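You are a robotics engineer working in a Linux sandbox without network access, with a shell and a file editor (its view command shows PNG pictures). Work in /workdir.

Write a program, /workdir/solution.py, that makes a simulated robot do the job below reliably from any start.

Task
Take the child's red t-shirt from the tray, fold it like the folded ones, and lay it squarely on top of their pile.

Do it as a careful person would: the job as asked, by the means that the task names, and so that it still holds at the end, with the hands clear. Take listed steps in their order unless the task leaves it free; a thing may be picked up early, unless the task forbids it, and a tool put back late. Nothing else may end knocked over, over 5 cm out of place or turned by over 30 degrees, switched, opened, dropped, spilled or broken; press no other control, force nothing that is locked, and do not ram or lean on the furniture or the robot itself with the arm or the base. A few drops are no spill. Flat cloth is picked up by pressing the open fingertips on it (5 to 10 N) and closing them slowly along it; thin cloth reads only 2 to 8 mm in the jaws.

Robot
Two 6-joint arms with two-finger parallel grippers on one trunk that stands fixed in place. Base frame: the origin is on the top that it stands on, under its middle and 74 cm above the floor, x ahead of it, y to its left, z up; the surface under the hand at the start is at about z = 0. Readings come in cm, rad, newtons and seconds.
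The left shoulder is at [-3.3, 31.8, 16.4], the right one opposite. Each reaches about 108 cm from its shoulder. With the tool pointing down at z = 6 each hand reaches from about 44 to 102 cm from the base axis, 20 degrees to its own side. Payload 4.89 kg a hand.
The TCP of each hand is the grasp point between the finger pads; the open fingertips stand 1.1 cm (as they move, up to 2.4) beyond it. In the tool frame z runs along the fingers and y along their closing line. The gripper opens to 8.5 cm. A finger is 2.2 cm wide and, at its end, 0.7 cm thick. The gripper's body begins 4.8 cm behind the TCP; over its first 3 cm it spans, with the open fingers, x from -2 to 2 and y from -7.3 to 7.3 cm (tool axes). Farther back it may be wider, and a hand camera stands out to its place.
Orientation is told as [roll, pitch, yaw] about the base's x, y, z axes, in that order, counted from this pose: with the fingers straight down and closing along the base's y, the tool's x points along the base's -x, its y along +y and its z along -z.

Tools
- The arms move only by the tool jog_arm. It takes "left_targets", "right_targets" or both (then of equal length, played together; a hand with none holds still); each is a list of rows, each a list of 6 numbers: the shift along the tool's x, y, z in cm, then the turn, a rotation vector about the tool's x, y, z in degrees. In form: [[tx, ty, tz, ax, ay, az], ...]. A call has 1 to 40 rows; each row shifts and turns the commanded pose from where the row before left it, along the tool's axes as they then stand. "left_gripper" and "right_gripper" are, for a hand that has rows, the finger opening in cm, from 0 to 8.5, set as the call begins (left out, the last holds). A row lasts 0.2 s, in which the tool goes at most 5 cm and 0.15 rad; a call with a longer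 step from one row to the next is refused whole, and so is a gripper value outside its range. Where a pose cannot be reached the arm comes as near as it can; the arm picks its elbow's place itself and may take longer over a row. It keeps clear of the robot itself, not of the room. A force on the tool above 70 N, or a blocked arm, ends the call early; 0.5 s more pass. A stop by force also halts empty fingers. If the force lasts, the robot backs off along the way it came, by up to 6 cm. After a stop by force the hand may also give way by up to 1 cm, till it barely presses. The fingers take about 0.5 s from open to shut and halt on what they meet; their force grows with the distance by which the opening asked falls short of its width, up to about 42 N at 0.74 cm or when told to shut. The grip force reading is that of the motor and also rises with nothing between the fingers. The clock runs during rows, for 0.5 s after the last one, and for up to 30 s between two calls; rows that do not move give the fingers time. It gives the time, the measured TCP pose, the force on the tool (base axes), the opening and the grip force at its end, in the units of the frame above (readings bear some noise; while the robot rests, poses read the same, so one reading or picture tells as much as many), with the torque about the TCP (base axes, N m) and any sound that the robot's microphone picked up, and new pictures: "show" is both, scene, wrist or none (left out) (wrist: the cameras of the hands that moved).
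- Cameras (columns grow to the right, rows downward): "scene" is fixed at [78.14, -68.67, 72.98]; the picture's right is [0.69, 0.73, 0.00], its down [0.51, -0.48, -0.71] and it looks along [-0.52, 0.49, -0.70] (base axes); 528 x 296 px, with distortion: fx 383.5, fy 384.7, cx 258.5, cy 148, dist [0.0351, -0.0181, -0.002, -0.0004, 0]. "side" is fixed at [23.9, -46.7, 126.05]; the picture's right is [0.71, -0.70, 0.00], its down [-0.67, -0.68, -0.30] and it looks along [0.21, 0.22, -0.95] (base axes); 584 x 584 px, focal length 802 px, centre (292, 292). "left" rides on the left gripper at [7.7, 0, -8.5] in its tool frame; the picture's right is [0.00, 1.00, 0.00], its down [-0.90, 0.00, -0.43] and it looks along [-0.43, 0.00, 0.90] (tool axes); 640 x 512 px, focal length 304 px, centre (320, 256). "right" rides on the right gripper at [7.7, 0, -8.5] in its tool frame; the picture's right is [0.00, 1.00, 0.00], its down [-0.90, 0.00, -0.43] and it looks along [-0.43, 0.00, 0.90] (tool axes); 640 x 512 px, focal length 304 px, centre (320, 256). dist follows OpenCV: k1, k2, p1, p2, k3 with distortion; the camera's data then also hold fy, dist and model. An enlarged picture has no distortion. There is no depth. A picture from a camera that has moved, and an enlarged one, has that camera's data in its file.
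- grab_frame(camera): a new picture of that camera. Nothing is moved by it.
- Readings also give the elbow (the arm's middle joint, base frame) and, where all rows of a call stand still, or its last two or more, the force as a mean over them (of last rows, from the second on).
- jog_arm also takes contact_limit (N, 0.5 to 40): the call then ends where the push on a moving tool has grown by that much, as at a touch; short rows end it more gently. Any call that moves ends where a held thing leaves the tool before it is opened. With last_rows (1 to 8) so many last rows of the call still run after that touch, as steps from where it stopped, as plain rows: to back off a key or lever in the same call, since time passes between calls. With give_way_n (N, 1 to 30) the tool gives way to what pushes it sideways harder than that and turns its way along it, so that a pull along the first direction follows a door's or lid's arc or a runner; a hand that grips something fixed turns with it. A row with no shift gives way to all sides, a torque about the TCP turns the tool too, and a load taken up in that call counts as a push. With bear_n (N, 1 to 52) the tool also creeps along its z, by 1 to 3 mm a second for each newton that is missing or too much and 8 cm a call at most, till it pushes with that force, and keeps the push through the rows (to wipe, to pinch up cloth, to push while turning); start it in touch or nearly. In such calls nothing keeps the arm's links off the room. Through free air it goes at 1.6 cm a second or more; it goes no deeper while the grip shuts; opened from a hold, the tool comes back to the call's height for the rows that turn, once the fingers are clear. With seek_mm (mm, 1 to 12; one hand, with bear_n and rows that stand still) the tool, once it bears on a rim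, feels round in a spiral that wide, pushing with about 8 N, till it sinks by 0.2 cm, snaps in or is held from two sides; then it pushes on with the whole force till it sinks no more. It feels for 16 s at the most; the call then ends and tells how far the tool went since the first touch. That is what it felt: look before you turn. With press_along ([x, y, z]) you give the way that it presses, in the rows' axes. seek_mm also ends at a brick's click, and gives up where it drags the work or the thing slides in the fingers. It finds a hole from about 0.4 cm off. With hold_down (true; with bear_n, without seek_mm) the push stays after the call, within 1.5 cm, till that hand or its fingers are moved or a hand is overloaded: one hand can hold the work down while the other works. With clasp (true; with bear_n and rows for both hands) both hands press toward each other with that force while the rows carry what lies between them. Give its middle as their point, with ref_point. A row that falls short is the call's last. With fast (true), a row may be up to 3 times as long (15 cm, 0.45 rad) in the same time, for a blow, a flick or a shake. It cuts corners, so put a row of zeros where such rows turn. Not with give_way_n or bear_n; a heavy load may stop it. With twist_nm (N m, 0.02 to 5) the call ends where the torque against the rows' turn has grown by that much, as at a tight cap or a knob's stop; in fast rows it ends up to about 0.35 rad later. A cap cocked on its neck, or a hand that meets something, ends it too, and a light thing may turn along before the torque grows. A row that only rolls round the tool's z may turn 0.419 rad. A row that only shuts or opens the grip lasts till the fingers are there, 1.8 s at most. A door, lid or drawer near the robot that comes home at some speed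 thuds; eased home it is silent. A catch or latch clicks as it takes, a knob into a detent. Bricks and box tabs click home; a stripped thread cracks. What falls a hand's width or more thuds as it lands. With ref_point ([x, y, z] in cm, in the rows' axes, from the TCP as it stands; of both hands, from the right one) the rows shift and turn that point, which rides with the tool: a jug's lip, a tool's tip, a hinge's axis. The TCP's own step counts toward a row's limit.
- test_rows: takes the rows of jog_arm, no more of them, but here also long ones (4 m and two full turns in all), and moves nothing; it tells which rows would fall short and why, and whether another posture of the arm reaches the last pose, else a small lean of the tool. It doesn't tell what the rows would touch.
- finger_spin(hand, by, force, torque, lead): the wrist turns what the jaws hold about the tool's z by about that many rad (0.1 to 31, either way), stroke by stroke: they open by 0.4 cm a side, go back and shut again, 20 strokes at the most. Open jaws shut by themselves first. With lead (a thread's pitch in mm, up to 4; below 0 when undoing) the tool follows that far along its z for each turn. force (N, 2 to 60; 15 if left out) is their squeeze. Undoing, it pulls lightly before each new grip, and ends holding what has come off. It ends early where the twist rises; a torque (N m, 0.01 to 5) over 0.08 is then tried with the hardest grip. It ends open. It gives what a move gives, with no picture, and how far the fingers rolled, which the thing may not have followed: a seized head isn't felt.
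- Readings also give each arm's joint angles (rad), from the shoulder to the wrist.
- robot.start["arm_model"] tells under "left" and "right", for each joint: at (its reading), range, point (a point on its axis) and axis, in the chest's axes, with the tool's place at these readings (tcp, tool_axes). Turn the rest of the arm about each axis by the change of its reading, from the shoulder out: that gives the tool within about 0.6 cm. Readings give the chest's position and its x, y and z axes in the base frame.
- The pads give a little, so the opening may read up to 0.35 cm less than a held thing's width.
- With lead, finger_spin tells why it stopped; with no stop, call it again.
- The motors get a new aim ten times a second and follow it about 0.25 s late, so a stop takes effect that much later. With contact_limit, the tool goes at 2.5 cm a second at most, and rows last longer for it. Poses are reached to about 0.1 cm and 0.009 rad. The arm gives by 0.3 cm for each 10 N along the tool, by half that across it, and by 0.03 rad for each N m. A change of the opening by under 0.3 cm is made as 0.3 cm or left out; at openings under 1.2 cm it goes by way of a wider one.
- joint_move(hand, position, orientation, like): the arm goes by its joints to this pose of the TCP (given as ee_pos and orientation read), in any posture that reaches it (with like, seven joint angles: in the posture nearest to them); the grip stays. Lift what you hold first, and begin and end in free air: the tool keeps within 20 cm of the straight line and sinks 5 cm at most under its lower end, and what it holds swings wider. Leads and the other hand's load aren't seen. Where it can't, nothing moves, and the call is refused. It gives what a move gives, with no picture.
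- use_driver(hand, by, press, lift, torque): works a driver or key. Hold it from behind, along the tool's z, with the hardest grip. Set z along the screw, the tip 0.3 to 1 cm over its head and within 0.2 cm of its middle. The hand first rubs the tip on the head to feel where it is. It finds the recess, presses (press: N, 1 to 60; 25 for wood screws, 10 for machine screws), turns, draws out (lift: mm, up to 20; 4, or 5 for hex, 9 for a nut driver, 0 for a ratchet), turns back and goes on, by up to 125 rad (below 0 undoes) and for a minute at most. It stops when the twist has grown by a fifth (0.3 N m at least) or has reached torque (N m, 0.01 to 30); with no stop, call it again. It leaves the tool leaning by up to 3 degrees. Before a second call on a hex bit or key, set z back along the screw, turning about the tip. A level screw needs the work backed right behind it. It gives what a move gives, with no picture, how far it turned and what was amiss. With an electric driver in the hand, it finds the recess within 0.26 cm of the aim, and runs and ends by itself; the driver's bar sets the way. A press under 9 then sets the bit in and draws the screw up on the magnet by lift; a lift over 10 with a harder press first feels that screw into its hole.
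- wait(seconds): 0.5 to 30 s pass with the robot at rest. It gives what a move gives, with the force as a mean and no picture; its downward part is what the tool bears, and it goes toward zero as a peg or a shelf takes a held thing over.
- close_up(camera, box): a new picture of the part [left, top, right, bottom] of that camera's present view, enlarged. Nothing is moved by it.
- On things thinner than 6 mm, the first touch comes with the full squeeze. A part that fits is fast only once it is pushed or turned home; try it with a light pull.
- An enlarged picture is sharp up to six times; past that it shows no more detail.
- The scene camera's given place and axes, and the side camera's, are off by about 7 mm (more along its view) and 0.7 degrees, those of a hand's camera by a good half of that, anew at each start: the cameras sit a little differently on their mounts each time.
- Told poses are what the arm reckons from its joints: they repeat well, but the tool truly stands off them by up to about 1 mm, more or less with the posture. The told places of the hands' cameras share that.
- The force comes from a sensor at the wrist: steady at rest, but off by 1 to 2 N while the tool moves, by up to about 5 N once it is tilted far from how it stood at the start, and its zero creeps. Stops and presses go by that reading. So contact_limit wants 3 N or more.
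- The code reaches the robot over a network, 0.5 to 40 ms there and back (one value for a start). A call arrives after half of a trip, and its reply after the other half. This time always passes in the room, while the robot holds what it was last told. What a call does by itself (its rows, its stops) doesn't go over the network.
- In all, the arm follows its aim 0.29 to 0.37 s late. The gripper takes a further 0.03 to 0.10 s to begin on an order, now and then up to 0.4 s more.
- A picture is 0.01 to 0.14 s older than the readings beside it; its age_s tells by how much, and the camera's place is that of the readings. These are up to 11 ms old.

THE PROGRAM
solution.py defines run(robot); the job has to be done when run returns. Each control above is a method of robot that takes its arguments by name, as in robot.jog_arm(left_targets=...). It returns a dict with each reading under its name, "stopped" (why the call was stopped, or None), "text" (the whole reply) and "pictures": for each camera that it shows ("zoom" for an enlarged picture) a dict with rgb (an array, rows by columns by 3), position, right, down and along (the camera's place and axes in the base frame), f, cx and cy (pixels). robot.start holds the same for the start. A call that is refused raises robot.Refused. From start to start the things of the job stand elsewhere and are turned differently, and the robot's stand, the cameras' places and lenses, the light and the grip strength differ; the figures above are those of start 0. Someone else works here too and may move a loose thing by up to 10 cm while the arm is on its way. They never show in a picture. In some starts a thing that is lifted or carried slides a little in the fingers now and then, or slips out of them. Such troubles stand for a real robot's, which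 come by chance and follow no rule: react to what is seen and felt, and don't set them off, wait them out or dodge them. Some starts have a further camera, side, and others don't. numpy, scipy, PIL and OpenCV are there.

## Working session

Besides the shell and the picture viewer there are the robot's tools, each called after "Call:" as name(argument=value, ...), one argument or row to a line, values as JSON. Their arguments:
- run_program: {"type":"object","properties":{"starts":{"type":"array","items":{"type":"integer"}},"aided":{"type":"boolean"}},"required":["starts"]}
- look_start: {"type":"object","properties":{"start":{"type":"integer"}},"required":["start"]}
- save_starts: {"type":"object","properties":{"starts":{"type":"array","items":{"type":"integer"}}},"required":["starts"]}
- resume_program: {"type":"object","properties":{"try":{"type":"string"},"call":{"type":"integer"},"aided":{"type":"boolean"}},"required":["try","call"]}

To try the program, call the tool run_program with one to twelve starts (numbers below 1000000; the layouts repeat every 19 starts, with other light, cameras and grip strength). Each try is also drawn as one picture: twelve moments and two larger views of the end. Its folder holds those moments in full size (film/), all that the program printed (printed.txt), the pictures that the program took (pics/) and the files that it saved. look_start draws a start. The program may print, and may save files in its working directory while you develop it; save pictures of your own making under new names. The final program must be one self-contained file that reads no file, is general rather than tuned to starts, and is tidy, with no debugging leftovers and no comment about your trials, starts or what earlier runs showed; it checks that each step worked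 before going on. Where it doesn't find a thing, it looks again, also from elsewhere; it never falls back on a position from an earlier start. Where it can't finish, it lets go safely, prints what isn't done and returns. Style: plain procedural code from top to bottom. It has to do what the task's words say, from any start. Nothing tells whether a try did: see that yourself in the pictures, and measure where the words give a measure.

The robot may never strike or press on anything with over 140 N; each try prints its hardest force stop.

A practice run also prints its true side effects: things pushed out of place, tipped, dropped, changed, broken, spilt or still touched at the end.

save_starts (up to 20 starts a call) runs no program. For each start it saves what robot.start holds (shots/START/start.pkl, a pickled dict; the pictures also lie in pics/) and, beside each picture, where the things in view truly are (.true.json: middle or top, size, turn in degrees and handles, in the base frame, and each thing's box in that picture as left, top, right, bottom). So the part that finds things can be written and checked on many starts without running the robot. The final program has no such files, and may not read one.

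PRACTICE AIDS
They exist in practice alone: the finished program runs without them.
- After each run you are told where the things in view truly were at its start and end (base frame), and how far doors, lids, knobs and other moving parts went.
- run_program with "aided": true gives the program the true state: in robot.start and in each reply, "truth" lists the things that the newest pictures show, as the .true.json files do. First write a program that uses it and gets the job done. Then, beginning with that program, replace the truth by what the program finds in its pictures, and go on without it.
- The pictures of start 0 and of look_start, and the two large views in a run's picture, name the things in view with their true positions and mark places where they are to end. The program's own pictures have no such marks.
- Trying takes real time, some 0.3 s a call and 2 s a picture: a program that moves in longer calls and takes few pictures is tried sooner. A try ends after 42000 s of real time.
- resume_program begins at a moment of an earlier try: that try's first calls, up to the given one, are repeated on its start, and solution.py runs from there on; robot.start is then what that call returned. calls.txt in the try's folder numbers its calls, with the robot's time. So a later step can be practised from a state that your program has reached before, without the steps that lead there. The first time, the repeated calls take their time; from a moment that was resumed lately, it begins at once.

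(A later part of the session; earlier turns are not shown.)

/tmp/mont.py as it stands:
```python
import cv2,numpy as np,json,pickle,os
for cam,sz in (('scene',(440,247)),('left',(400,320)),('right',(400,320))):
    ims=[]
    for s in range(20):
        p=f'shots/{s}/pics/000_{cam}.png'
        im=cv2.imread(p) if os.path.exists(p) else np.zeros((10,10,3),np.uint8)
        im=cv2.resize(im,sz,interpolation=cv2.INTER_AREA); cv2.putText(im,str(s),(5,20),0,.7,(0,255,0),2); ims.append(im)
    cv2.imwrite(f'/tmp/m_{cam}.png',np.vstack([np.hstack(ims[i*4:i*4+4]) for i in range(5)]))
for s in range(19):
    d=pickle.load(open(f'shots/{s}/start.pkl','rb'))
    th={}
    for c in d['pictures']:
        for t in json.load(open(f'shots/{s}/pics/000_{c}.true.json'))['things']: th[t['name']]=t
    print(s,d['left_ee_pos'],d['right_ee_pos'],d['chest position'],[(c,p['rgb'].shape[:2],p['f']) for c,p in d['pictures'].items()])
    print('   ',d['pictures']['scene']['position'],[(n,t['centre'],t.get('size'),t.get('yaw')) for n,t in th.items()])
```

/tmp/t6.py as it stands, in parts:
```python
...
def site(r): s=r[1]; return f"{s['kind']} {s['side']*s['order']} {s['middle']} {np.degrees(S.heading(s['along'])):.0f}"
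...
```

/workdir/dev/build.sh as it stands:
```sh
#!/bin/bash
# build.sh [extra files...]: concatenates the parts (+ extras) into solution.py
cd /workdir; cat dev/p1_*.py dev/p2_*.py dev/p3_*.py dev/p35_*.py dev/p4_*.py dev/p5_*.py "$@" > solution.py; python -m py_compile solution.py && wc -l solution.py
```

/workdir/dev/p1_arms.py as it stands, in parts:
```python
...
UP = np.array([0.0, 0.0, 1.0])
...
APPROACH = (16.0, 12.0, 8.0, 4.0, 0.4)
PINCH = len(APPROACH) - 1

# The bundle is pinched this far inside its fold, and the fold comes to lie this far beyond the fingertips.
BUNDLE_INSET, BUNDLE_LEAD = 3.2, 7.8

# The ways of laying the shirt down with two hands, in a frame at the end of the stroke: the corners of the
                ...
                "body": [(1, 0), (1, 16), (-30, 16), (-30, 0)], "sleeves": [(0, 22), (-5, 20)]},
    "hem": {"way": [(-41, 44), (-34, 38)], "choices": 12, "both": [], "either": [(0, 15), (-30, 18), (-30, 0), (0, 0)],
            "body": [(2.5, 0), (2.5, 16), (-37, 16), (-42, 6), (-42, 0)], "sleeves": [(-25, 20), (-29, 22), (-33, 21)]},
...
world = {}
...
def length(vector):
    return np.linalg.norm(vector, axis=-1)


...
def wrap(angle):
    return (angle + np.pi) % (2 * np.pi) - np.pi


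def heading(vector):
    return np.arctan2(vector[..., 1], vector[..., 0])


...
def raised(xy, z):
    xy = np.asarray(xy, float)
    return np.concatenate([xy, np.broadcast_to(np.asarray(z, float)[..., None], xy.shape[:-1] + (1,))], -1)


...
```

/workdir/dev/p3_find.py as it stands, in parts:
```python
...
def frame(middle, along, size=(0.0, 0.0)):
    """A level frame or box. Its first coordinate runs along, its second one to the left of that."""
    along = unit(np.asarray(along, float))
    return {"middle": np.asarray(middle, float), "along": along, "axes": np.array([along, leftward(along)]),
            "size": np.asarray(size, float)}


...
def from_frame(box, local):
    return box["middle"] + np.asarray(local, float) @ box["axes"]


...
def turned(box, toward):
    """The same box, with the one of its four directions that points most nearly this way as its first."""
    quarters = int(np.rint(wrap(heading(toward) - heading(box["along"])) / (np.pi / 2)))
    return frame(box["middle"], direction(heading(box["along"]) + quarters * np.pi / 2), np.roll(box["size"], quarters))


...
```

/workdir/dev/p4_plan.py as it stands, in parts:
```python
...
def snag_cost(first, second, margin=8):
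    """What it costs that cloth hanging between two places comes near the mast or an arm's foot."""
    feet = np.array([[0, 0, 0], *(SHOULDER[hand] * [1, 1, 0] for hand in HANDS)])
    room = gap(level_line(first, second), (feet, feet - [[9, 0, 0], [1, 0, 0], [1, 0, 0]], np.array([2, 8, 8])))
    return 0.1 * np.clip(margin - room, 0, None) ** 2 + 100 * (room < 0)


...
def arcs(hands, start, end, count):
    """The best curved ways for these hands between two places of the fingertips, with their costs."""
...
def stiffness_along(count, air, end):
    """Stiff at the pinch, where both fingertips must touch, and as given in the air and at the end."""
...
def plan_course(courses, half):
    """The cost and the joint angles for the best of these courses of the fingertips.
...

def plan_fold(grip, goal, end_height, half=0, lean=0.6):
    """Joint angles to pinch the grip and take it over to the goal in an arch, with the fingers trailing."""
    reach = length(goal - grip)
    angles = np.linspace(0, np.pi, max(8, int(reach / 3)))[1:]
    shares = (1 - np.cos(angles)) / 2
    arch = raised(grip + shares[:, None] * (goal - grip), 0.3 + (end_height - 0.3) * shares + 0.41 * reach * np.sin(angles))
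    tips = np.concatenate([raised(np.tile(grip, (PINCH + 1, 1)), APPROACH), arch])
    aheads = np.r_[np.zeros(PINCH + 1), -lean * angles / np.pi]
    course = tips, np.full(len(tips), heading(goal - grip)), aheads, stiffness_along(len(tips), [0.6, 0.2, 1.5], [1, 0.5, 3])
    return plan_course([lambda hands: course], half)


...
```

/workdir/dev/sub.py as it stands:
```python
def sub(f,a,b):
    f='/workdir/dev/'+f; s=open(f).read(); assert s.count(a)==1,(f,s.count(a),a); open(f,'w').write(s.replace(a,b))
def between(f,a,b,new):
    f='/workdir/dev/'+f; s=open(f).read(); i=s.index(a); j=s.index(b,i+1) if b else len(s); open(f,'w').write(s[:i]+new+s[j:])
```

```bash
cd /workdir; cat dev/show.py dev/fin.py dev/mont.py dev/mock.py dev/sub.py dev/data.py dev/shirts.py; cat /tmp/t6.py /tmp/t7.py /tmp/t10.py; ls runs/019_start446 runs/019_start446/pics | head -80; grep -v "option\|folding\|apart" runs/019_start446/log.txt; cat runs/019_start446/printed.txt
```

```text
#!/usr/bin/env python3
# show.py cols px_per_cm half run_dir... : orthophotos of all high looks at the shirt (skips the survey and hover pictures)
import sys; sys.path.insert(0,'/workdir/dev')
from data import *; from shirts import load
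cols,sc,half=int(sys.argv[1]),float(sys.argv[2]),float(sys.argv[3]); ims=[]
for r in sys.argv[4:]:
    r,_,sl=r.partition(':'); r=glob.glob('/workdir/runs/'+r.replace('_','_start'))[0]; st=pickle.load(open(r+'/state.pkl','rb')); S.world['table']=st['table']
    fs=[f for f in sorted(glob.glob(r+'/pics/*.png'),key=lambda f:int(f.split('/')[-1].split('_')[0])) if '/000_' not in f]; got=[]
    for f,m in zip(fs,st['views']):
        v=dict(load(f),**{k:m[k] for k in('hand','q','other_q')})
        if v['eye'][2]<44 or 'zoom' in f: continue
        s=S.find_shirt(v,.5)
        if not s or s['clear'].mean()<.85: continue
        c=(s['outline'].min(0)+s['outline'].max(0))/2
        if S.depth_in(st['tray'],c)>0 or abs(v['axes'][2,2])<.6: continue
        got.append(label(ortho(v,patch(c,0,half,sc),.5),r.split('start')[-1]+' '+f.split('/')[-1][:-4]+' %d,%d'%tuple(c)))
    ims+=eval('got[%s]'%sl.replace('..',':')) if sl else got
sheet(ims,cols)
#!/usr/bin/env python3
# fin.py cols px_per_cm run[:index]... : orthophoto of the last picture on the pile's plane, with the pile's outline
import sys; sys.path.insert(0,'/workdir/dev')
from data import *; from shirts import load
cols,sc=int(sys.argv[1]),float(sys.argv[2]); ims=[]
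for r in sys.argv[3:]:
    r,_,k=r.partition(':'); r=glob.glob('/workdir/runs/'+r.replace('_','_start',1))[0]; st=pickle.load(open(r+'/state.pkl','rb')); P=st['pile']
    f=[f for f in sorted(glob.glob(r+'/pics/*.png'),key=lambda f:int(f.split('/')[-1].split('_')[0])) if 'zoom' not in f][int(k or -1)]
    im=ortho(load(f),patch(P['middle'],S.heading(-P['along']),17,sc),6.5)
    a=((17-P['size'][::-1]/2)*sc).astype(int); cv2.rectangle(im,tuple(a.tolist()),tuple((int(34*sc)-a).tolist()),(255,0,0),1)
    ims.append(label(im,r.split('start')[-1]+' '+f.split('/')[-1][:-4]))
sheet(ims,cols)
#!/usr/bin/env python3
import sys,cv2,numpy as np,glob,os
# usage: mont.py cols width files...
cols=int(sys.argv[1]); w=int(sys.argv[2]); fs=sys.argv[3:]
ims=[]
for f in fs:
    im=cv2.imread(f); s=w/im.shape[1]; im=cv2.resize(im,None,fx=s,fy=s,interpolation=cv2.INTER_AREA if s<1 else cv2.INTER_CUBIC)[:, :w]
    t=f.replace('runs/','').replace('/pics','').replace('.png','').replace('_start','s').replace('/workdir/','')
    cv2.putText(im,t[-34:],(3,14),0,.45,(0,0,0),3);cv2.putText(im,t[-34:],(3,14),0,.45,(0,255,0),1); ims.append(im)
rows=[]
for i in range(0,len(ims),cols):
    r=ims[i:i+cols]; h=max(x.shape[0] for x in r); o=np.zeros((h,w*cols,3),np.uint8)
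    for j,x in enumerate(r): o[:x.shape[0],j*w:j*w+x.shape[1]]=x
    rows.append(o)
cv2.imwrite('/tmp/m.png',np.vstack(rows))
"""Kinematic stand-in for the robot, to test planning offline."""
import pickle,numpy as np
from scipy.spatial.transform import Rotation as Rot
class Mock:
    class Refused(Exception): pass
    def __init__(s,S,layout):
        s.S=S; s.start=pickle.load(open(f'/workdir/shots/{layout}/start.pkl','rb')); s.r=dict(s.start); s.log=[]; s.worst=99
        S.world.clear(); S.world.update(robot=s,reading=s.start)
        s.P={h:S.pose(h) for h in S.HANDS}; s.q={h:S.joints_for(h,*s.P[h]) for h in S.HANDS}
    def jog_arm(s,**k):
        S=s.S; r=dict(s.r); n=max(len(k.get(h+'_targets',[])) for h in S.HANDS); assert 1<=n<=40
        for i in range(n):
            for h in S.HANDS:
                if h+'_targets' in k:
                    row=np.array(k[h+'_targets'][i]); p,R=s.P[h]; assert np.linalg.norm(row[:3])<=5 and np.linalg.norm(np.radians(row[3:]))<=.15
                    s.P[h]=(p+R@row[:3],R@Rot.from_rotvec(np.radians(row[3:])).as_matrix()); q=S.joints_for(h,*s.P[h])
                    if not np.abs(q-s.q[h]).max()<.6: print('MOCK jump',h,s.q[h].round(2),q.round(2))
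                    s.q[h]=q
            c=min(S.clearance(h,s.q[h],s.q[S.OTHER[h]]) for h in S.HANDS); s.worst=min(s.worst,c)
            if c<-.5: print('MOCK clearance',round(float(c),1),[s.P[h][0].round() for h in S.HANDS])
            s.log.append({h:s.q[h] for h in S.HANDS})
        for h in S.HANDS:
            r[h+'_ee_pos']=s.P[h][0].tolist(); r[h+'_orientation']=Rot.from_matrix(s.P[h][1]@S.TOOL_DOWN).as_euler('xyz').tolist(); r[h+'_joint angles']=np.insert(s.q[h],2,0).tolist()
            if h+'_gripper' in k: r[h+'_opening']=max(k[h+'_gripper'],.3)
        r['time_s']=round(r['time_s']+.2*n+.5,1); r['stopped']=None; r['text']=''; s.r=r; return r
    def grab_frame(s,camera):
        eye,ax=s.S.camera_pose(*s.P[camera])
        return {'pictures':{camera:dict(rgb=np.zeros((512,640,3),'u1'),position=eye,right=ax[0],down=ax[1],along=ax[2])}}
def sub(f,a,b):
    f='/workdir/dev/'+f; s=open(f).read(); assert s.count(a)==1,(f,s.count(a),a); open(f,'w').write(s.replace(a,b))
def between(f,a,b,new):
    f='/workdir/dev/'+f; s=open(f).read(); i=s.index(a); j=s.index(b,i+1) if b else len(s); open(f,'w').write(s[:i]+new+s[j:])
import sys,pickle,glob,json,numpy as np,cv2
sys.path[:0]=['/workdir','/workdir/dev']
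import solution as S
def views(lay):
    vs=pickle.load(open(glob.glob(f'/workdir/runs/01[45]_start{380+lay}/views.pkl')[0],'rb'))
    for v in vs:
        for k in('hue','warmth','light'): v[k]=v[k].astype('f4')
        v['lens']=(S.FOCAL,S.PICTURE_MIDDLE)
        im=rgb(v).astype('f4'); v['brown']=im[...,2]-im[...,0]
    return vs
def truth(lay):
    o={}
    for f in glob.glob(f'/workdir/shots/{lay}/pics/*.true.json')+glob.glob(f'/workdir/runs/005_start{lay}/pics/*.true.json'):
        for t in json.load(open(f))['things']:
            n=t['name']+(' low' if t['name']=='folded t-shirt' and t['centre'][2]<3 else ''); o[n]=t
    return o
def rgb(v):
    h,w,l=v['hue'],v['warmth'],v['light']; g=l-h/3; r=l+h/6+w/2; b=l+h/6-w/2
    return np.clip(np.exp(np.dstack([b,g,r]))-4,0,255).astype('u1')
def ortho(v,P,z=0):
    return cv2.remap(rgb(v),S.to_pixels(v['eye'],v['axes'],S.raised(P,z)).astype('f4'),None,cv2.INTER_CUBIC)
def patch(c,ang,half,sc):
    t=half-np.arange(int(2*half*sc))/sc; e=S.direction(ang); return c+t[:,None,None]*e+t[None,:,None]*S.leftward(e)
def sheet(ims,cols):
    ims=list(ims)
    while len(ims)%cols: ims.append(0*ims[0])
    cv2.imwrite('/tmp/m.png',np.vstack([np.hstack(ims[i:i+cols]) for i in range(0,len(ims),cols)]))
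def label(im,s): cv2.putText(im,str(s),(3,14),0,.5,(0,0,0),3); cv2.putText(im,str(s),(3,14),0,.5,(0,255,0),1); return im
"""Old top views of the shirt as views of the real program (no joint data)."""
import sys,glob,json; sys.path[:0]=['/workdir','/workdir/dev']
import numpy as np,cv2,solution as S
def load(f):
    j=json.load(open(f[:-3]+'json')); im=cv2.imread(f)[...,::-1]
    red,green,blue=np.moveaxis(cv2.GaussianBlur(im.astype('f4'),(0,0),.8)+4,-1,0)
    return {"hue": np.log(red * blue / green ** 2), "warmth": np.log(red / blue), "brown": red - blue,"light": np.log(red * green * blue) / 3,
      'eye':np.array(j['position']),'axes':np.array([j['right'],j['down'],j['along']]),'name':f,'lens':(j['f'],np.array([j['cx'],j['cy']]))}
def series(run): return sorted(glob.glob(f'/workdir/runs/{run}/pics/*_left.png'))[1:]
import os
from t7 import *
SH=np.array([(2.4,16),(-25.5,16),(-25,20),(-31,22),(-37.5,15),(-41.6,6)]); SH=np.r_[SH,(SH*[1,-1])[::-1]]
SL=np.array([(1,23),(-10,16),(-30,15)]); SL=np.r_[SL,(SL*[1,-1])[::-1]]
def site(r): s=r[1]; return f"{s['kind']} {s['side']*s['order']} {s['middle']} {np.degrees(S.heading(s['along'])):.0f}"
def draw(lay,sites):
    im=np.full((330,330,3),255,'u1'); c=S.world['table']['middle']*[1,.4]
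    px=lambda P:(165-2.1*(np.array(P)-c)[...,::-1]).astype('i4')
    box=lambda b,m=0:S.from_frame(b,np.array([(1,1),(1,-1),(-1,-1),(-1,1)])*(b['size']/2+m))
    for P,col in[(box(S.world['table']),(0,0,0)),(box(S.world['tray']),(128,128,128)),(box(S.world['pile']),(0,180,220)),(box(S.world['pile'],2.6),(0,180,220))]+sites: cv2.polylines(im,[px(P)],True,col,1,cv2.LINE_AA)
    for p,r in(((6,42),7.6),((6,-42),7.6),((0,0),5.4)): cv2.circle(im,tuple(map(int,px(p))),int(r*2.1),(0,0,0))
    cv2.imwrite(f'/tmp/site{lay:02}.png',label(im,lay))
for lay in map(int,sys.argv[1:]):
    if not os.path.exists(f'/workdir/shots/{lay}/start.pkl'): print('no',lay); continue
    m=setup(lay); t0=time.time(); P=[]
    t=truth(lay)['wash tray']; F=S.frame(t['centre'][:2],S.direction(np.radians(t['yaw']-97)))
    r,x=q(S.plan_pass,'sleeves',S.from_frame(F,[(-6,8),(6.6,-6.9)]),42,1); o=[lay,r and site(r)]
    if r and r[1]['kind']=='relay': r,x=q(S.plan_pass,'sleeves',S.from_frame(r[1],[(0,21),(0,-21)])[::r[1]['side']],42,1); o+=[r and site(r)]
    if r:
        P+=[(S.from_frame(r[1],SL),(255,128,0))]
        t1=time.time(); r,x=q(S.plan_pass,'hem',S.from_frame(r[1],[(-28,-13.5),(-28,13.5)]),28,1); o+=[r and site(r),r and q(S.folding_cost,r[1])[1][14:],round(time.time()-t1)]
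    if r: P+=[(S.from_frame(r[1],SH),(0,0,255))]
    print(*o,sep=' | ',flush=True); draw(lay,P)
import sys,time,io,contextlib; sys.path.insert(0,'/workdir/dev')
from data import *
from mock import Mock
W=pickle.load(open('/workdir/dev/worlds.pkl','rb')); reach=pickle.load(open('/workdir/dev/reach.pkl','rb'))
def q(f,*a):
    b=io.StringIO()
    with contextlib.redirect_stdout(b):
        try: r=f(*a)
        except S.Setback as e: r=None; print('FAIL')
    x=b.getvalue()
    for k in ['np.float64','   option','   alone',"'",'[',']','(',')',',']: x=x.replace(k,'')
    return r,x.replace('left ','L').replace('right ','R').replace('\n',';')
def folds(site):
    o=[]
    for s in(1,-1):
        for a,b,h in(((-30,20),(-30,-2),1.8),((-.7,15.3),(-2.2,3),1.2)):
            o.append(q(S.plan_fold,S.from_frame(site,[a[0],s*a[1]]),S.from_frame(site,[b[0],s*b[1]]),h)[1])
    o.append(q(S.plan_fold,S.from_frame(site,[-.5,0]),S.from_frame(site,[-34,0]),2.4)[1])
    B=S.frame(S.from_frame(site,[-29.7,0]),site['along'],(25,18)); o.append(' carry'+q(S.plan_carry,B,S.world['pile'])[1]); return ''.join(o)
def setup(lay):
    m=Mock(S,lay); S.world.update(W[lay],reach=reach); P=S.world['pile']=dict(W[lay]['pile']); P['size']=P['size']+[1.8,.9]; P['top']=5; return m
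if __name__=='__main__':
  for lay in map(int,sys.argv[1:]):
    setup(lay); first=S.frame((-46,30),S.direction(np.radians(135)))
    for c,site in S.best_sites('hem',30.5,1)[:9]:
        o=S.pass_options('hem',S.from_frame(first,[(0,15),(0,-15)]),30.5,{1:[(c,site)]})
        t=time.time(); x=q(S.best_pass,'hem',o[:1])[1]; t1=time.time()
        print(lay,x,folds(site),round(t1-t,1),round(time.time()-t1,1))
from t7 import *
from shirts import load
for r,lay in [('418',0),('427',9)]:
    r='/workdir/runs/018_start'+r; st=pickle.load(open(r+'/state.pkl','rb'))
    fs=[f for f in sorted(glob.glob(r+'/pics/*.png'),key=lambda f:int(f.split('/')[-1].split('_')[0])) if '/000_' not in f]
    V=[dict(load(f),**{k:mm[k] for k in('hand','q','other_q')}) for f,mm in zip(fs,st['views'])]
    m=setup(lay); S.world.update({k:st[k] for k in('table','tray','pile')}); m.close_up=lambda **k:None
    strip,bundle=S.find_shirt(V[-8],.5),S.find_shirt(V[-6],1.2)
    for s in (strip,bundle): s['box']=S.turned(S.shirt_box(s),np.array([-1.,0])); print(s['box']['size'])
    S.unmoved=lambda *a:True; S.take_picture=lambda *a:None; S.see_shirt=lambda *a:dict(bundle)
    for k,f in S.RECIPES.items():
        if k%19==lay: t=time.time(); a,x=q(f,strip,S.world['pile']); print(k,[l for l in x.split(';') if l[:4] in('cros','move','MOCK','FAIL')],round(time.time()-t))
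runs/019_start446:
calls.txt
film
film.png
log.txt
pics
printed.txt
solution.py
state.pkl

runs/019_start446/pics:
000_left.json
000_left.png
000_right.json
000_right.png
000_scene.json
000_scene.png
000_side.json
000_side.png
003_right.json
003_right.png
006_left.json
006_left.png
008_left.json
008_left.png
010_right.json
010_right.png
014_left.json
014_left.png
034_right.json
034_right.png
038_left.json
038_left.png
052_right.json
052_right.png
053_zoom.json
053_zoom.png
057_right.json
057_right.png
069_right.json
069_right.png
071_right.json
071_right.png
082_right.json
082_right.png
084_right.json
084_right.png
094_right.json
094_right.png
097_right.json
097_right.png
107_right.json
107_right.png
111_left.json
111_left.png
119_left.json
119_left.png
120_right.json
120_right.png
124_right.json
124_right.png
128_left.json
128_left.png
136_zoom.json
136_zoom.png
138_zoom.json
138_zoom.png
140_zoom.json
140_zoom.png
143_zoom.json
143_zoom.png
146_zoom.json
146_zoom.png
148_left.json
148_left.png
 17.0   65 pass sleeves 1 [[44.1, -30.0], [57.3, -44.6]] sleeves 1 [70. -2.] 0
 53.1   91    hover left 115 [0.4 0.7 0.9]
 60.9  171    pinch [('left', 0.41, [44.1, -30.1, 3.1], 1), ('right', 0.37, [57.8, -45.0, 3.2], 15)]
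 78.2  456 pass hem 1 [[46.9, -13.9], [47.9, 12.0]] hem -1 [18.  4.] 170
 93.0  467    hover left 103 [0.2 0.2 0.2]
101.7  533    pinch [('left', 0.41, [47.9, 11.8, 2.7], 1), ('right', 0.33, [46.9, -13.7, 2.6], 0)]
113.9  658    flat? [43.9 32.5] [3.3 2.3] [-2.1 -2.1] 1.1 1365.125
113.9  659    neck [40, 32, 32, 35, 31, 31, 65, 86, 62, 38, 26, 33, 32, 30, 25, 25, 24, 29, 34, 32, 23, 24, 29, 32, 25, 25, 37, 37, 29, 31, 37, 36, 31, 30, 30, 45]
113.9  659 fold [ 39.8 -17.6] [42.6  0.3] ['right'] 1.0
123.3  666    hover right 108 [0.4 0.4 0.5]
133.4  759    pinch [('right', 0.44, [39.9, -17.6, 2.7], 0)]
142.2  821    sides 1 sleeve -15.0/7.1 -18.8/7.6 -16.8/7.9 -15.9/8.2 -15.9/9.8 -15.7/13.4 -15.5/12.7 v 0.1 43.3
142.2  821 fold [ 19.  -10.3] [18.2 -1.8] ['right'] 1.2
145.3  824    hover right 105 [0.3 0.3 0.4]
150.8  852    pinch [('right', 0.22, [19.0, -10.3, 2.6], 1)]
158.4  892    sides 1 hem -15.2/7.1 -19.0/7.3 -16.3/7.9 -16.0/8.6 -15.7/8.6 -15.7/8.6 -15.5/8.9 v 0.1 43.7
158.4  892 fold [49.3 15.1] [48.3 -0.3] ['right'] 1.0
161.3  895    hover right 104 [0.3 0.3 0.6]
167.4  932    pinch [('right', 0.48, [49.3, 15.1, 2.8], 0)]
175.8  998    sides -1 sleeve -8.9/7.0 -8.5/7.4 -8.4/7.7 -8.5/8.4 -12.2/8.7 -15.1/8.7 -10.6/8.8 v -0.5 43.4
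175.8  998 fold [25.3 15.4] [21.1  6.4] ['right'] 1.2
179.3 1002    hover right 97 [0.1 0.3 0.4]
185.4 1029    pinch [('right', 0.33, [25.3, 15.4, 2.6], 0)]
192.8 1074    sides -1 hem -8.8/6.9 -8.5/7.4 -8.1/7.8 -8.2/8.6 -8.0/8.5 -7.8/8.6 -8.3/8.5 v -0.1 44.0
192.8 1074 cross collar 3 6.5 17.8
205.5 1084    hover left 102 [0.2 0.5 0.6]
218.8 1227    pinch [('left', 0.37, [57.5, 5.4, 2.8], 0), ('right', 0.48, [56.3, -7.4, 2.8], 0)]
229.4 1328    box collar [22.5 16. ] -7.6/7.0 -7.8/7.3 -8.2/8.6 -8.4/8.2 -8.3/8.3 -8.5/8.3 -8.8/8.3 v -12.7 11.7
229.4 1332 move drag 0 {} 0.0 ['left']
241.4 1342    hover left 150 [0.2 0.6 0.6]
247.7 1386    pinch [('left', 0.59, [32.1, 1.6, 3.2], 0)]
273.8 1656    box drag [20.5 16.5] -7.8/7.9 -8.2/8.6 -8.4/8.7 -8.2/8.3 -7.6/8.4 -7.2/8.0 -6.9/7.6 v -11.4 11.0
273.8 1656    result -6.3/9.0 -7.0/9.6 -7.5/9.6 -7.5/9.1 -7.5/8.6 -7.2/7.8 -6.6/7.4 v -13.7 9.7
cross collar 3 6.5 17.8
move drag 0 {} 0.0 ['left']
```

```bash
cd /workdir; export OMP_NUM_THREADS=1; python dev/mont.py 4 400 runs/019_start446/pics/107_right.png runs/019_start446/pics/124_right.png runs/019_start446/pics/136_zoom.png runs/019_start446/pics/138_zoom.png runs/019_start446/pics/140_zoom.png runs/019_start446/pics/143_zoom.png runs/019_start446/pics/146_zoom.png runs/019_start446/pics/148_left.png; ls runs/019_start446/film
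```

```text
00_0s.png
01_12s.png
02_60s.png
03_74s.png
04_102s.png
05_114s.png
06_133s.png
07_150s.png
08_179s.png
09_206s.png
10_256s.png
11_274s.png
```

View /tmp/m.png

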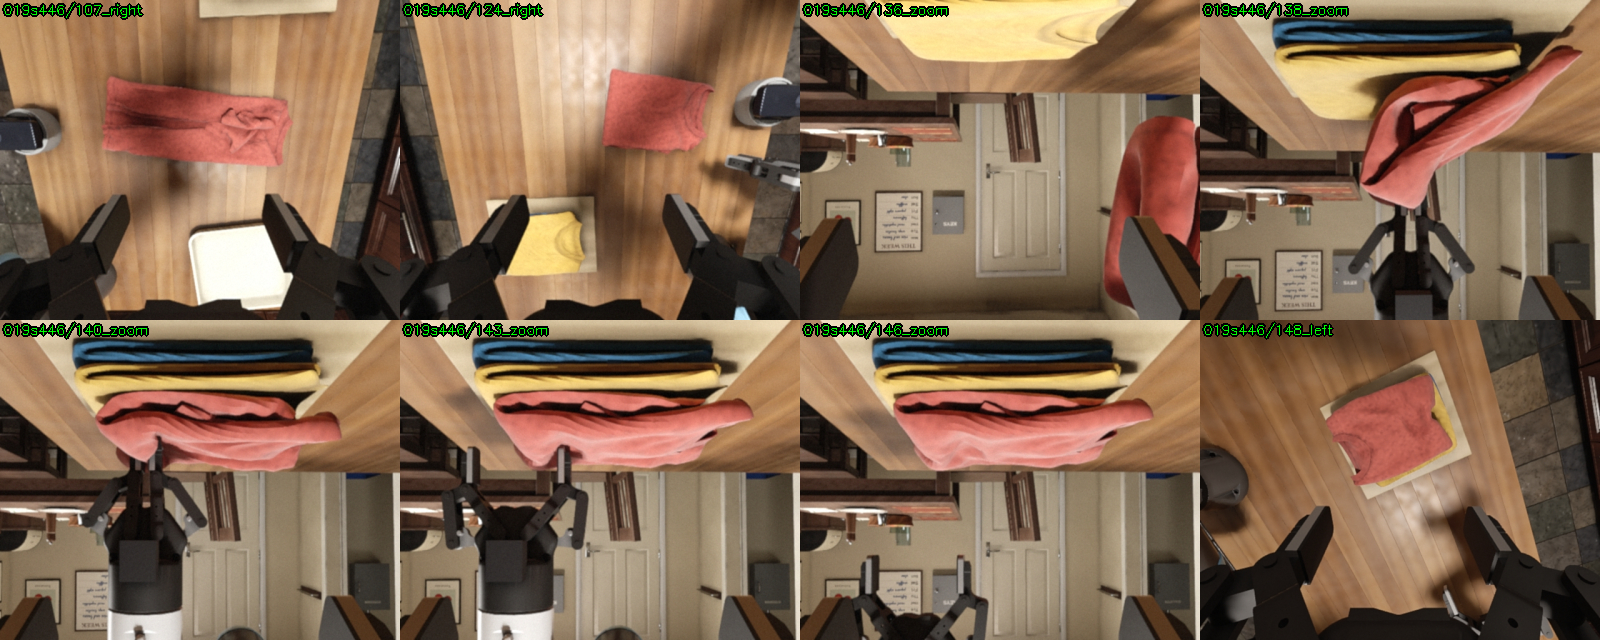

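View /workdir/runs/019_start446/film.png

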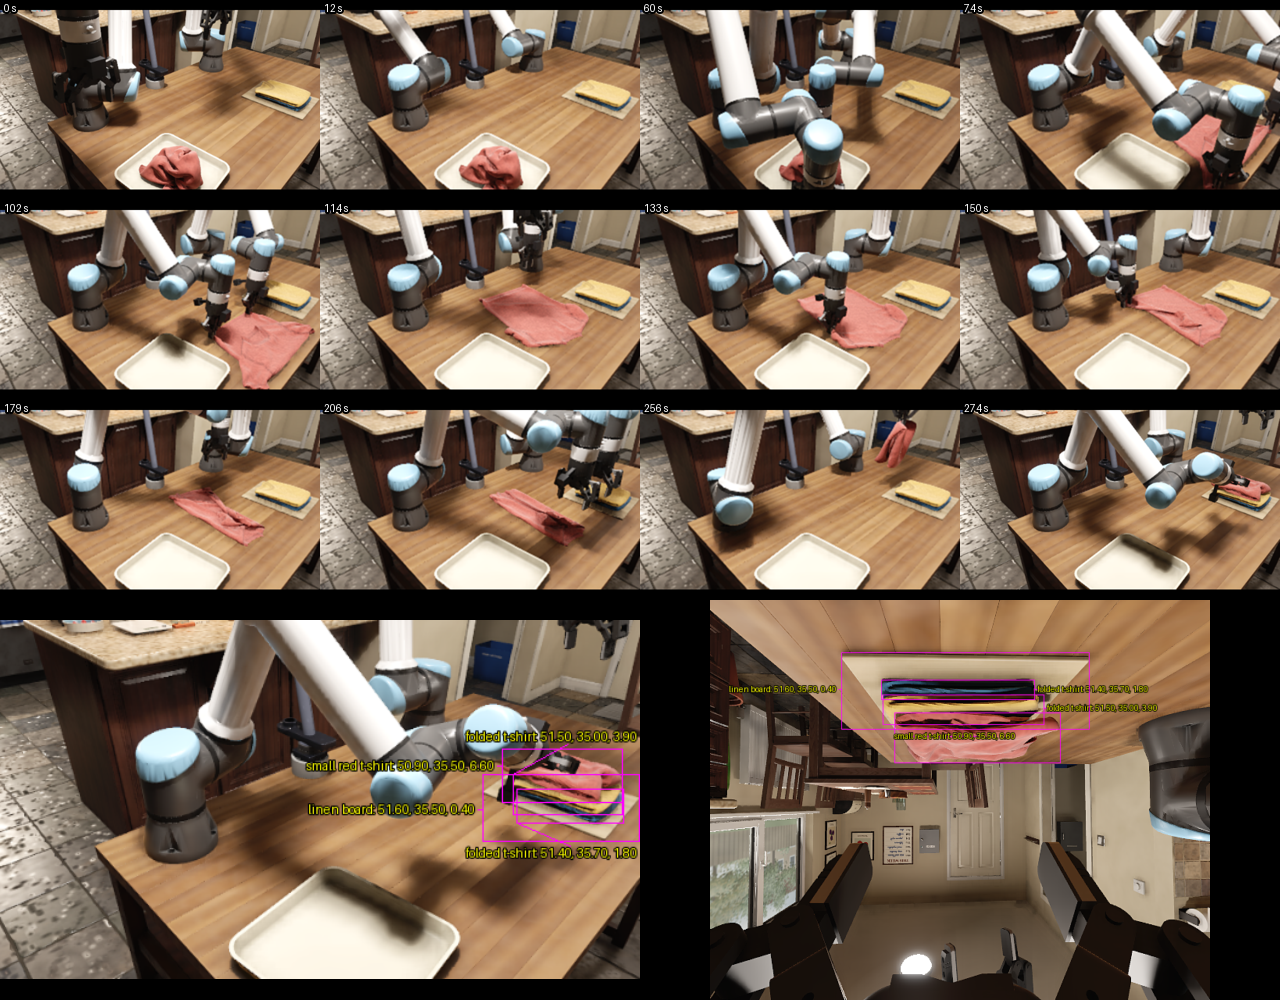

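```bash
cd /workdir/dev; cat > /tmp/e1.py <<'EOF'
from sub import *
between('p4_plan.py','def plan_fold(',None,'''def plan_fold(grip, goal, end_height, half=0):
    """Joint angles to pinch the grip and take it over to the goal in an arch, with the fingers trailing."""
    reach = length(goal - grip)
    angles = np.linspace(0, np.pi, max(8, int(reach / 3)))[1:]
    shares = (1 - np.cos(angles)) / 2
    arch = raised(grip + shares[:, None] * (goal - grip), 0.3 + (end_height - 0.3) * shares + 0.41 * reach * np.sin(angles))
    tips = np.concatenate([raised(np.tile(grip, (PINCH + 1, 1)), APPROACH), arch])
    aheads = np.r_[np.zeros(PINCH + 1), -0.6 * angles / np.pi]
    course = tips, np.full(len(tips), heading(goal - grip)), aheads, stiffness_along(len(tips), [0.6, 0.2, 1.5], [1, 0.5, 3])
    return plan_course([lambda hands: course], half)


def plan_carry(source, floor, target):
    """Joint angles for one hand to peel the bundle up by its fold, turn it and lay it down, collar first.

    The source and the target are frames at the fingertips, which point the way that the bundle does.
    """
    heights = np.linspace(0.8, LAY[0, 1], 11)
    peel = raised(from_frame(source, np.outer(np.minimum(0.7 * (heights - 0.8), 14), (-1, 0))), heights + floor * (heights < 9))
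    lift = np.r_[peel[0] + np.outer(APPROACH, UP), peel[1:]]
    lay = raised(from_frame(target, LAY * (1, 0)), LAY[:, 1])
    first = heading(source["along"])
    shortest = wrap(heading(target["along"]) - first)

    def course(hands, turn):
        count = int(max(length(lay[0] - lift[-1]) / 3.8, abs(turn) / 0.2)) + 3
        ways, costs = arcs(hands, lift[-1], lay[0], count)
        route = ways[(costs + snag_cost(ways, ways, 14).sum(1)).argmin()]
        tips = np.concatenate([lift, route[1:-1], lay])
        closings = first + turn * np.clip((np.arange(len(tips)) - len(lift) + 1) / (count - 1), 0, 1)
        stiffness = stiffness_along(len(tips), [0.4, 0.15, 0.1], [1.5, 0.3, 99])
        stiffness[-len(lay):, 2] = 99
        return tips, closings, np.zeros(len(tips)), stiffness

    turns = shortest, shortest - np.copysign(2 * np.pi, shortest)
    return plan_course([functools.partial(course, turn=turn) for turn in turns], 0)


def moved(box, along):
    return frame(from_frame(box, (along, 0)), box["along"], box["size"])


def folding_cost(site):
    """What the folds and the carry to the pile cost over the usual, if the shirt's hem is laid down at this site."""
    moves = [[(v, side * u), (v, side * (18 - u))] for v, u in ((-30, 20), (-1, 15)) for side in (1, -1)]
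    costs = [plan_fold(*from_frame(site, move), 1.5)[0] for move in moves]
    costs.append(plan_fold(*from_frame(site, [(-39, 0), (2, 0)]), 2.4, 7.5)[0] - 10)
    costs.append(plan_carry(moved(turned(site, -site["along"]), 15), 0, moved(world["pile"], 6))[0])
    print("      folding", np.round(costs, 1))  # DEV
    return np.clip(np.array(costs) - 5, 0, 150).sum()
''')
sub('p1_arms.py','''# The bundle is pinched this far inside its fold, and the fold comes to lie this far beyond the fingertips.
BUNDLE_INSET, BUNDLE_LEAD = 3.2, 7.8
''','''# The way of the fingertips that lay the hanging bundle on the pile (along, height).
LAY = np.array([(-21, 30), (-19.5, 26), (-16.2, 22.7), (-12.9, 19.4), (-9.6, 16.1), (-6.3, 12.8), (-3, 9.5), (0, 6.5)])
''')
sub('p1_arms.py','''"both": [], "either": [(0, 15), (-30, 18), (-30, 0), (0, 0)],''','''"both": [(-39, 7.5), (2, 7.5)], "either": [(0, 15), (-30, 18), (-15, 0)],''')
EOF
PYTHONPATH=. python /tmp/e1.py; cd ..; dev/build.sh dev/x_log.py; cd /tmp; export OMP_NUM_THREADS=1; (python t6.py 2 3 6 7 5 8 18 0 > a.txt 2>&1 &) ; timeout 570 python t6.py 11 13 14 16 15 > b.txt 2>&1; cat a.txt b.txt
```

```text
1293 solution.py
2 | relay -1 [-32.  14.] -100 | sleeves -1 [-54.  36.] 135 | hem 1 [-20.   4.] -40 |  1.1  1.1  8.3 15.8 31.   4.3; | 39
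3 | relay -1 [-32.  14.] -100 | sleeves -1 [-42.  26.] 125 | hem 1 [-22.   2.] -50 |  1.1  1.1  7.3 12.4 27.6 15. ; | 34
6 | relay -1 [-36.  14.] -105 | sleeves -1 [-56.  32.] 135 | hem 1 [-22.   2.] -35 |  1.1  1.1  9.3 17.2 25.4  4.5; | 44
7 | relay -1 [-32.  14.] -100 | sleeves -1 [-54.  36.] 140 | hem 1 [-20.   4.] -40 |  1.1  1.1  8.3 15.8 31.   8.3; | 36
5 | sleeves 1 [ 50. -22.] -45 | hem -1 [  8. -14.] 155 | 10.   3.  30.7  1.1 22.1  0.1; | 42
11 | relay -1 [-34.  14.] -105 | sleeves -1 [-52.  28.] 145 | hem 1 [-14.   6.] -20 |  1.1  1.1  5.6 25.1 48.8  8.4; | 38
13 | relay -1 [-32.  14.] -100 | sleeves -1 [-52.  38.] 135 | hem 1 [-20.   2.] -45 |  1.1  1.1  8.8 17.4 23.2 10.3; | 39
14 | relay -1 [-32.  14.] -100 | sleeves 1 [-18.   6.] -15 | hem -1 [-52.  22.] 150 | 11.6  5.2  1.1  1.1 24.5  0.9; | 37
16 | relay -1 [-32.  14.] -100 | sleeves -1 [-52.  26.] 135 | hem 1 [-16.   4.] -25 |  1.1  1.1  5.5 19.9 31.1  7.9; | 42
15 | sleeves 1 [ 54. -18.] -5 | hem -1 [16. -6.] 160 |  1.1  1.1  1.1  1.1 -3.4  0. ; | 14
```

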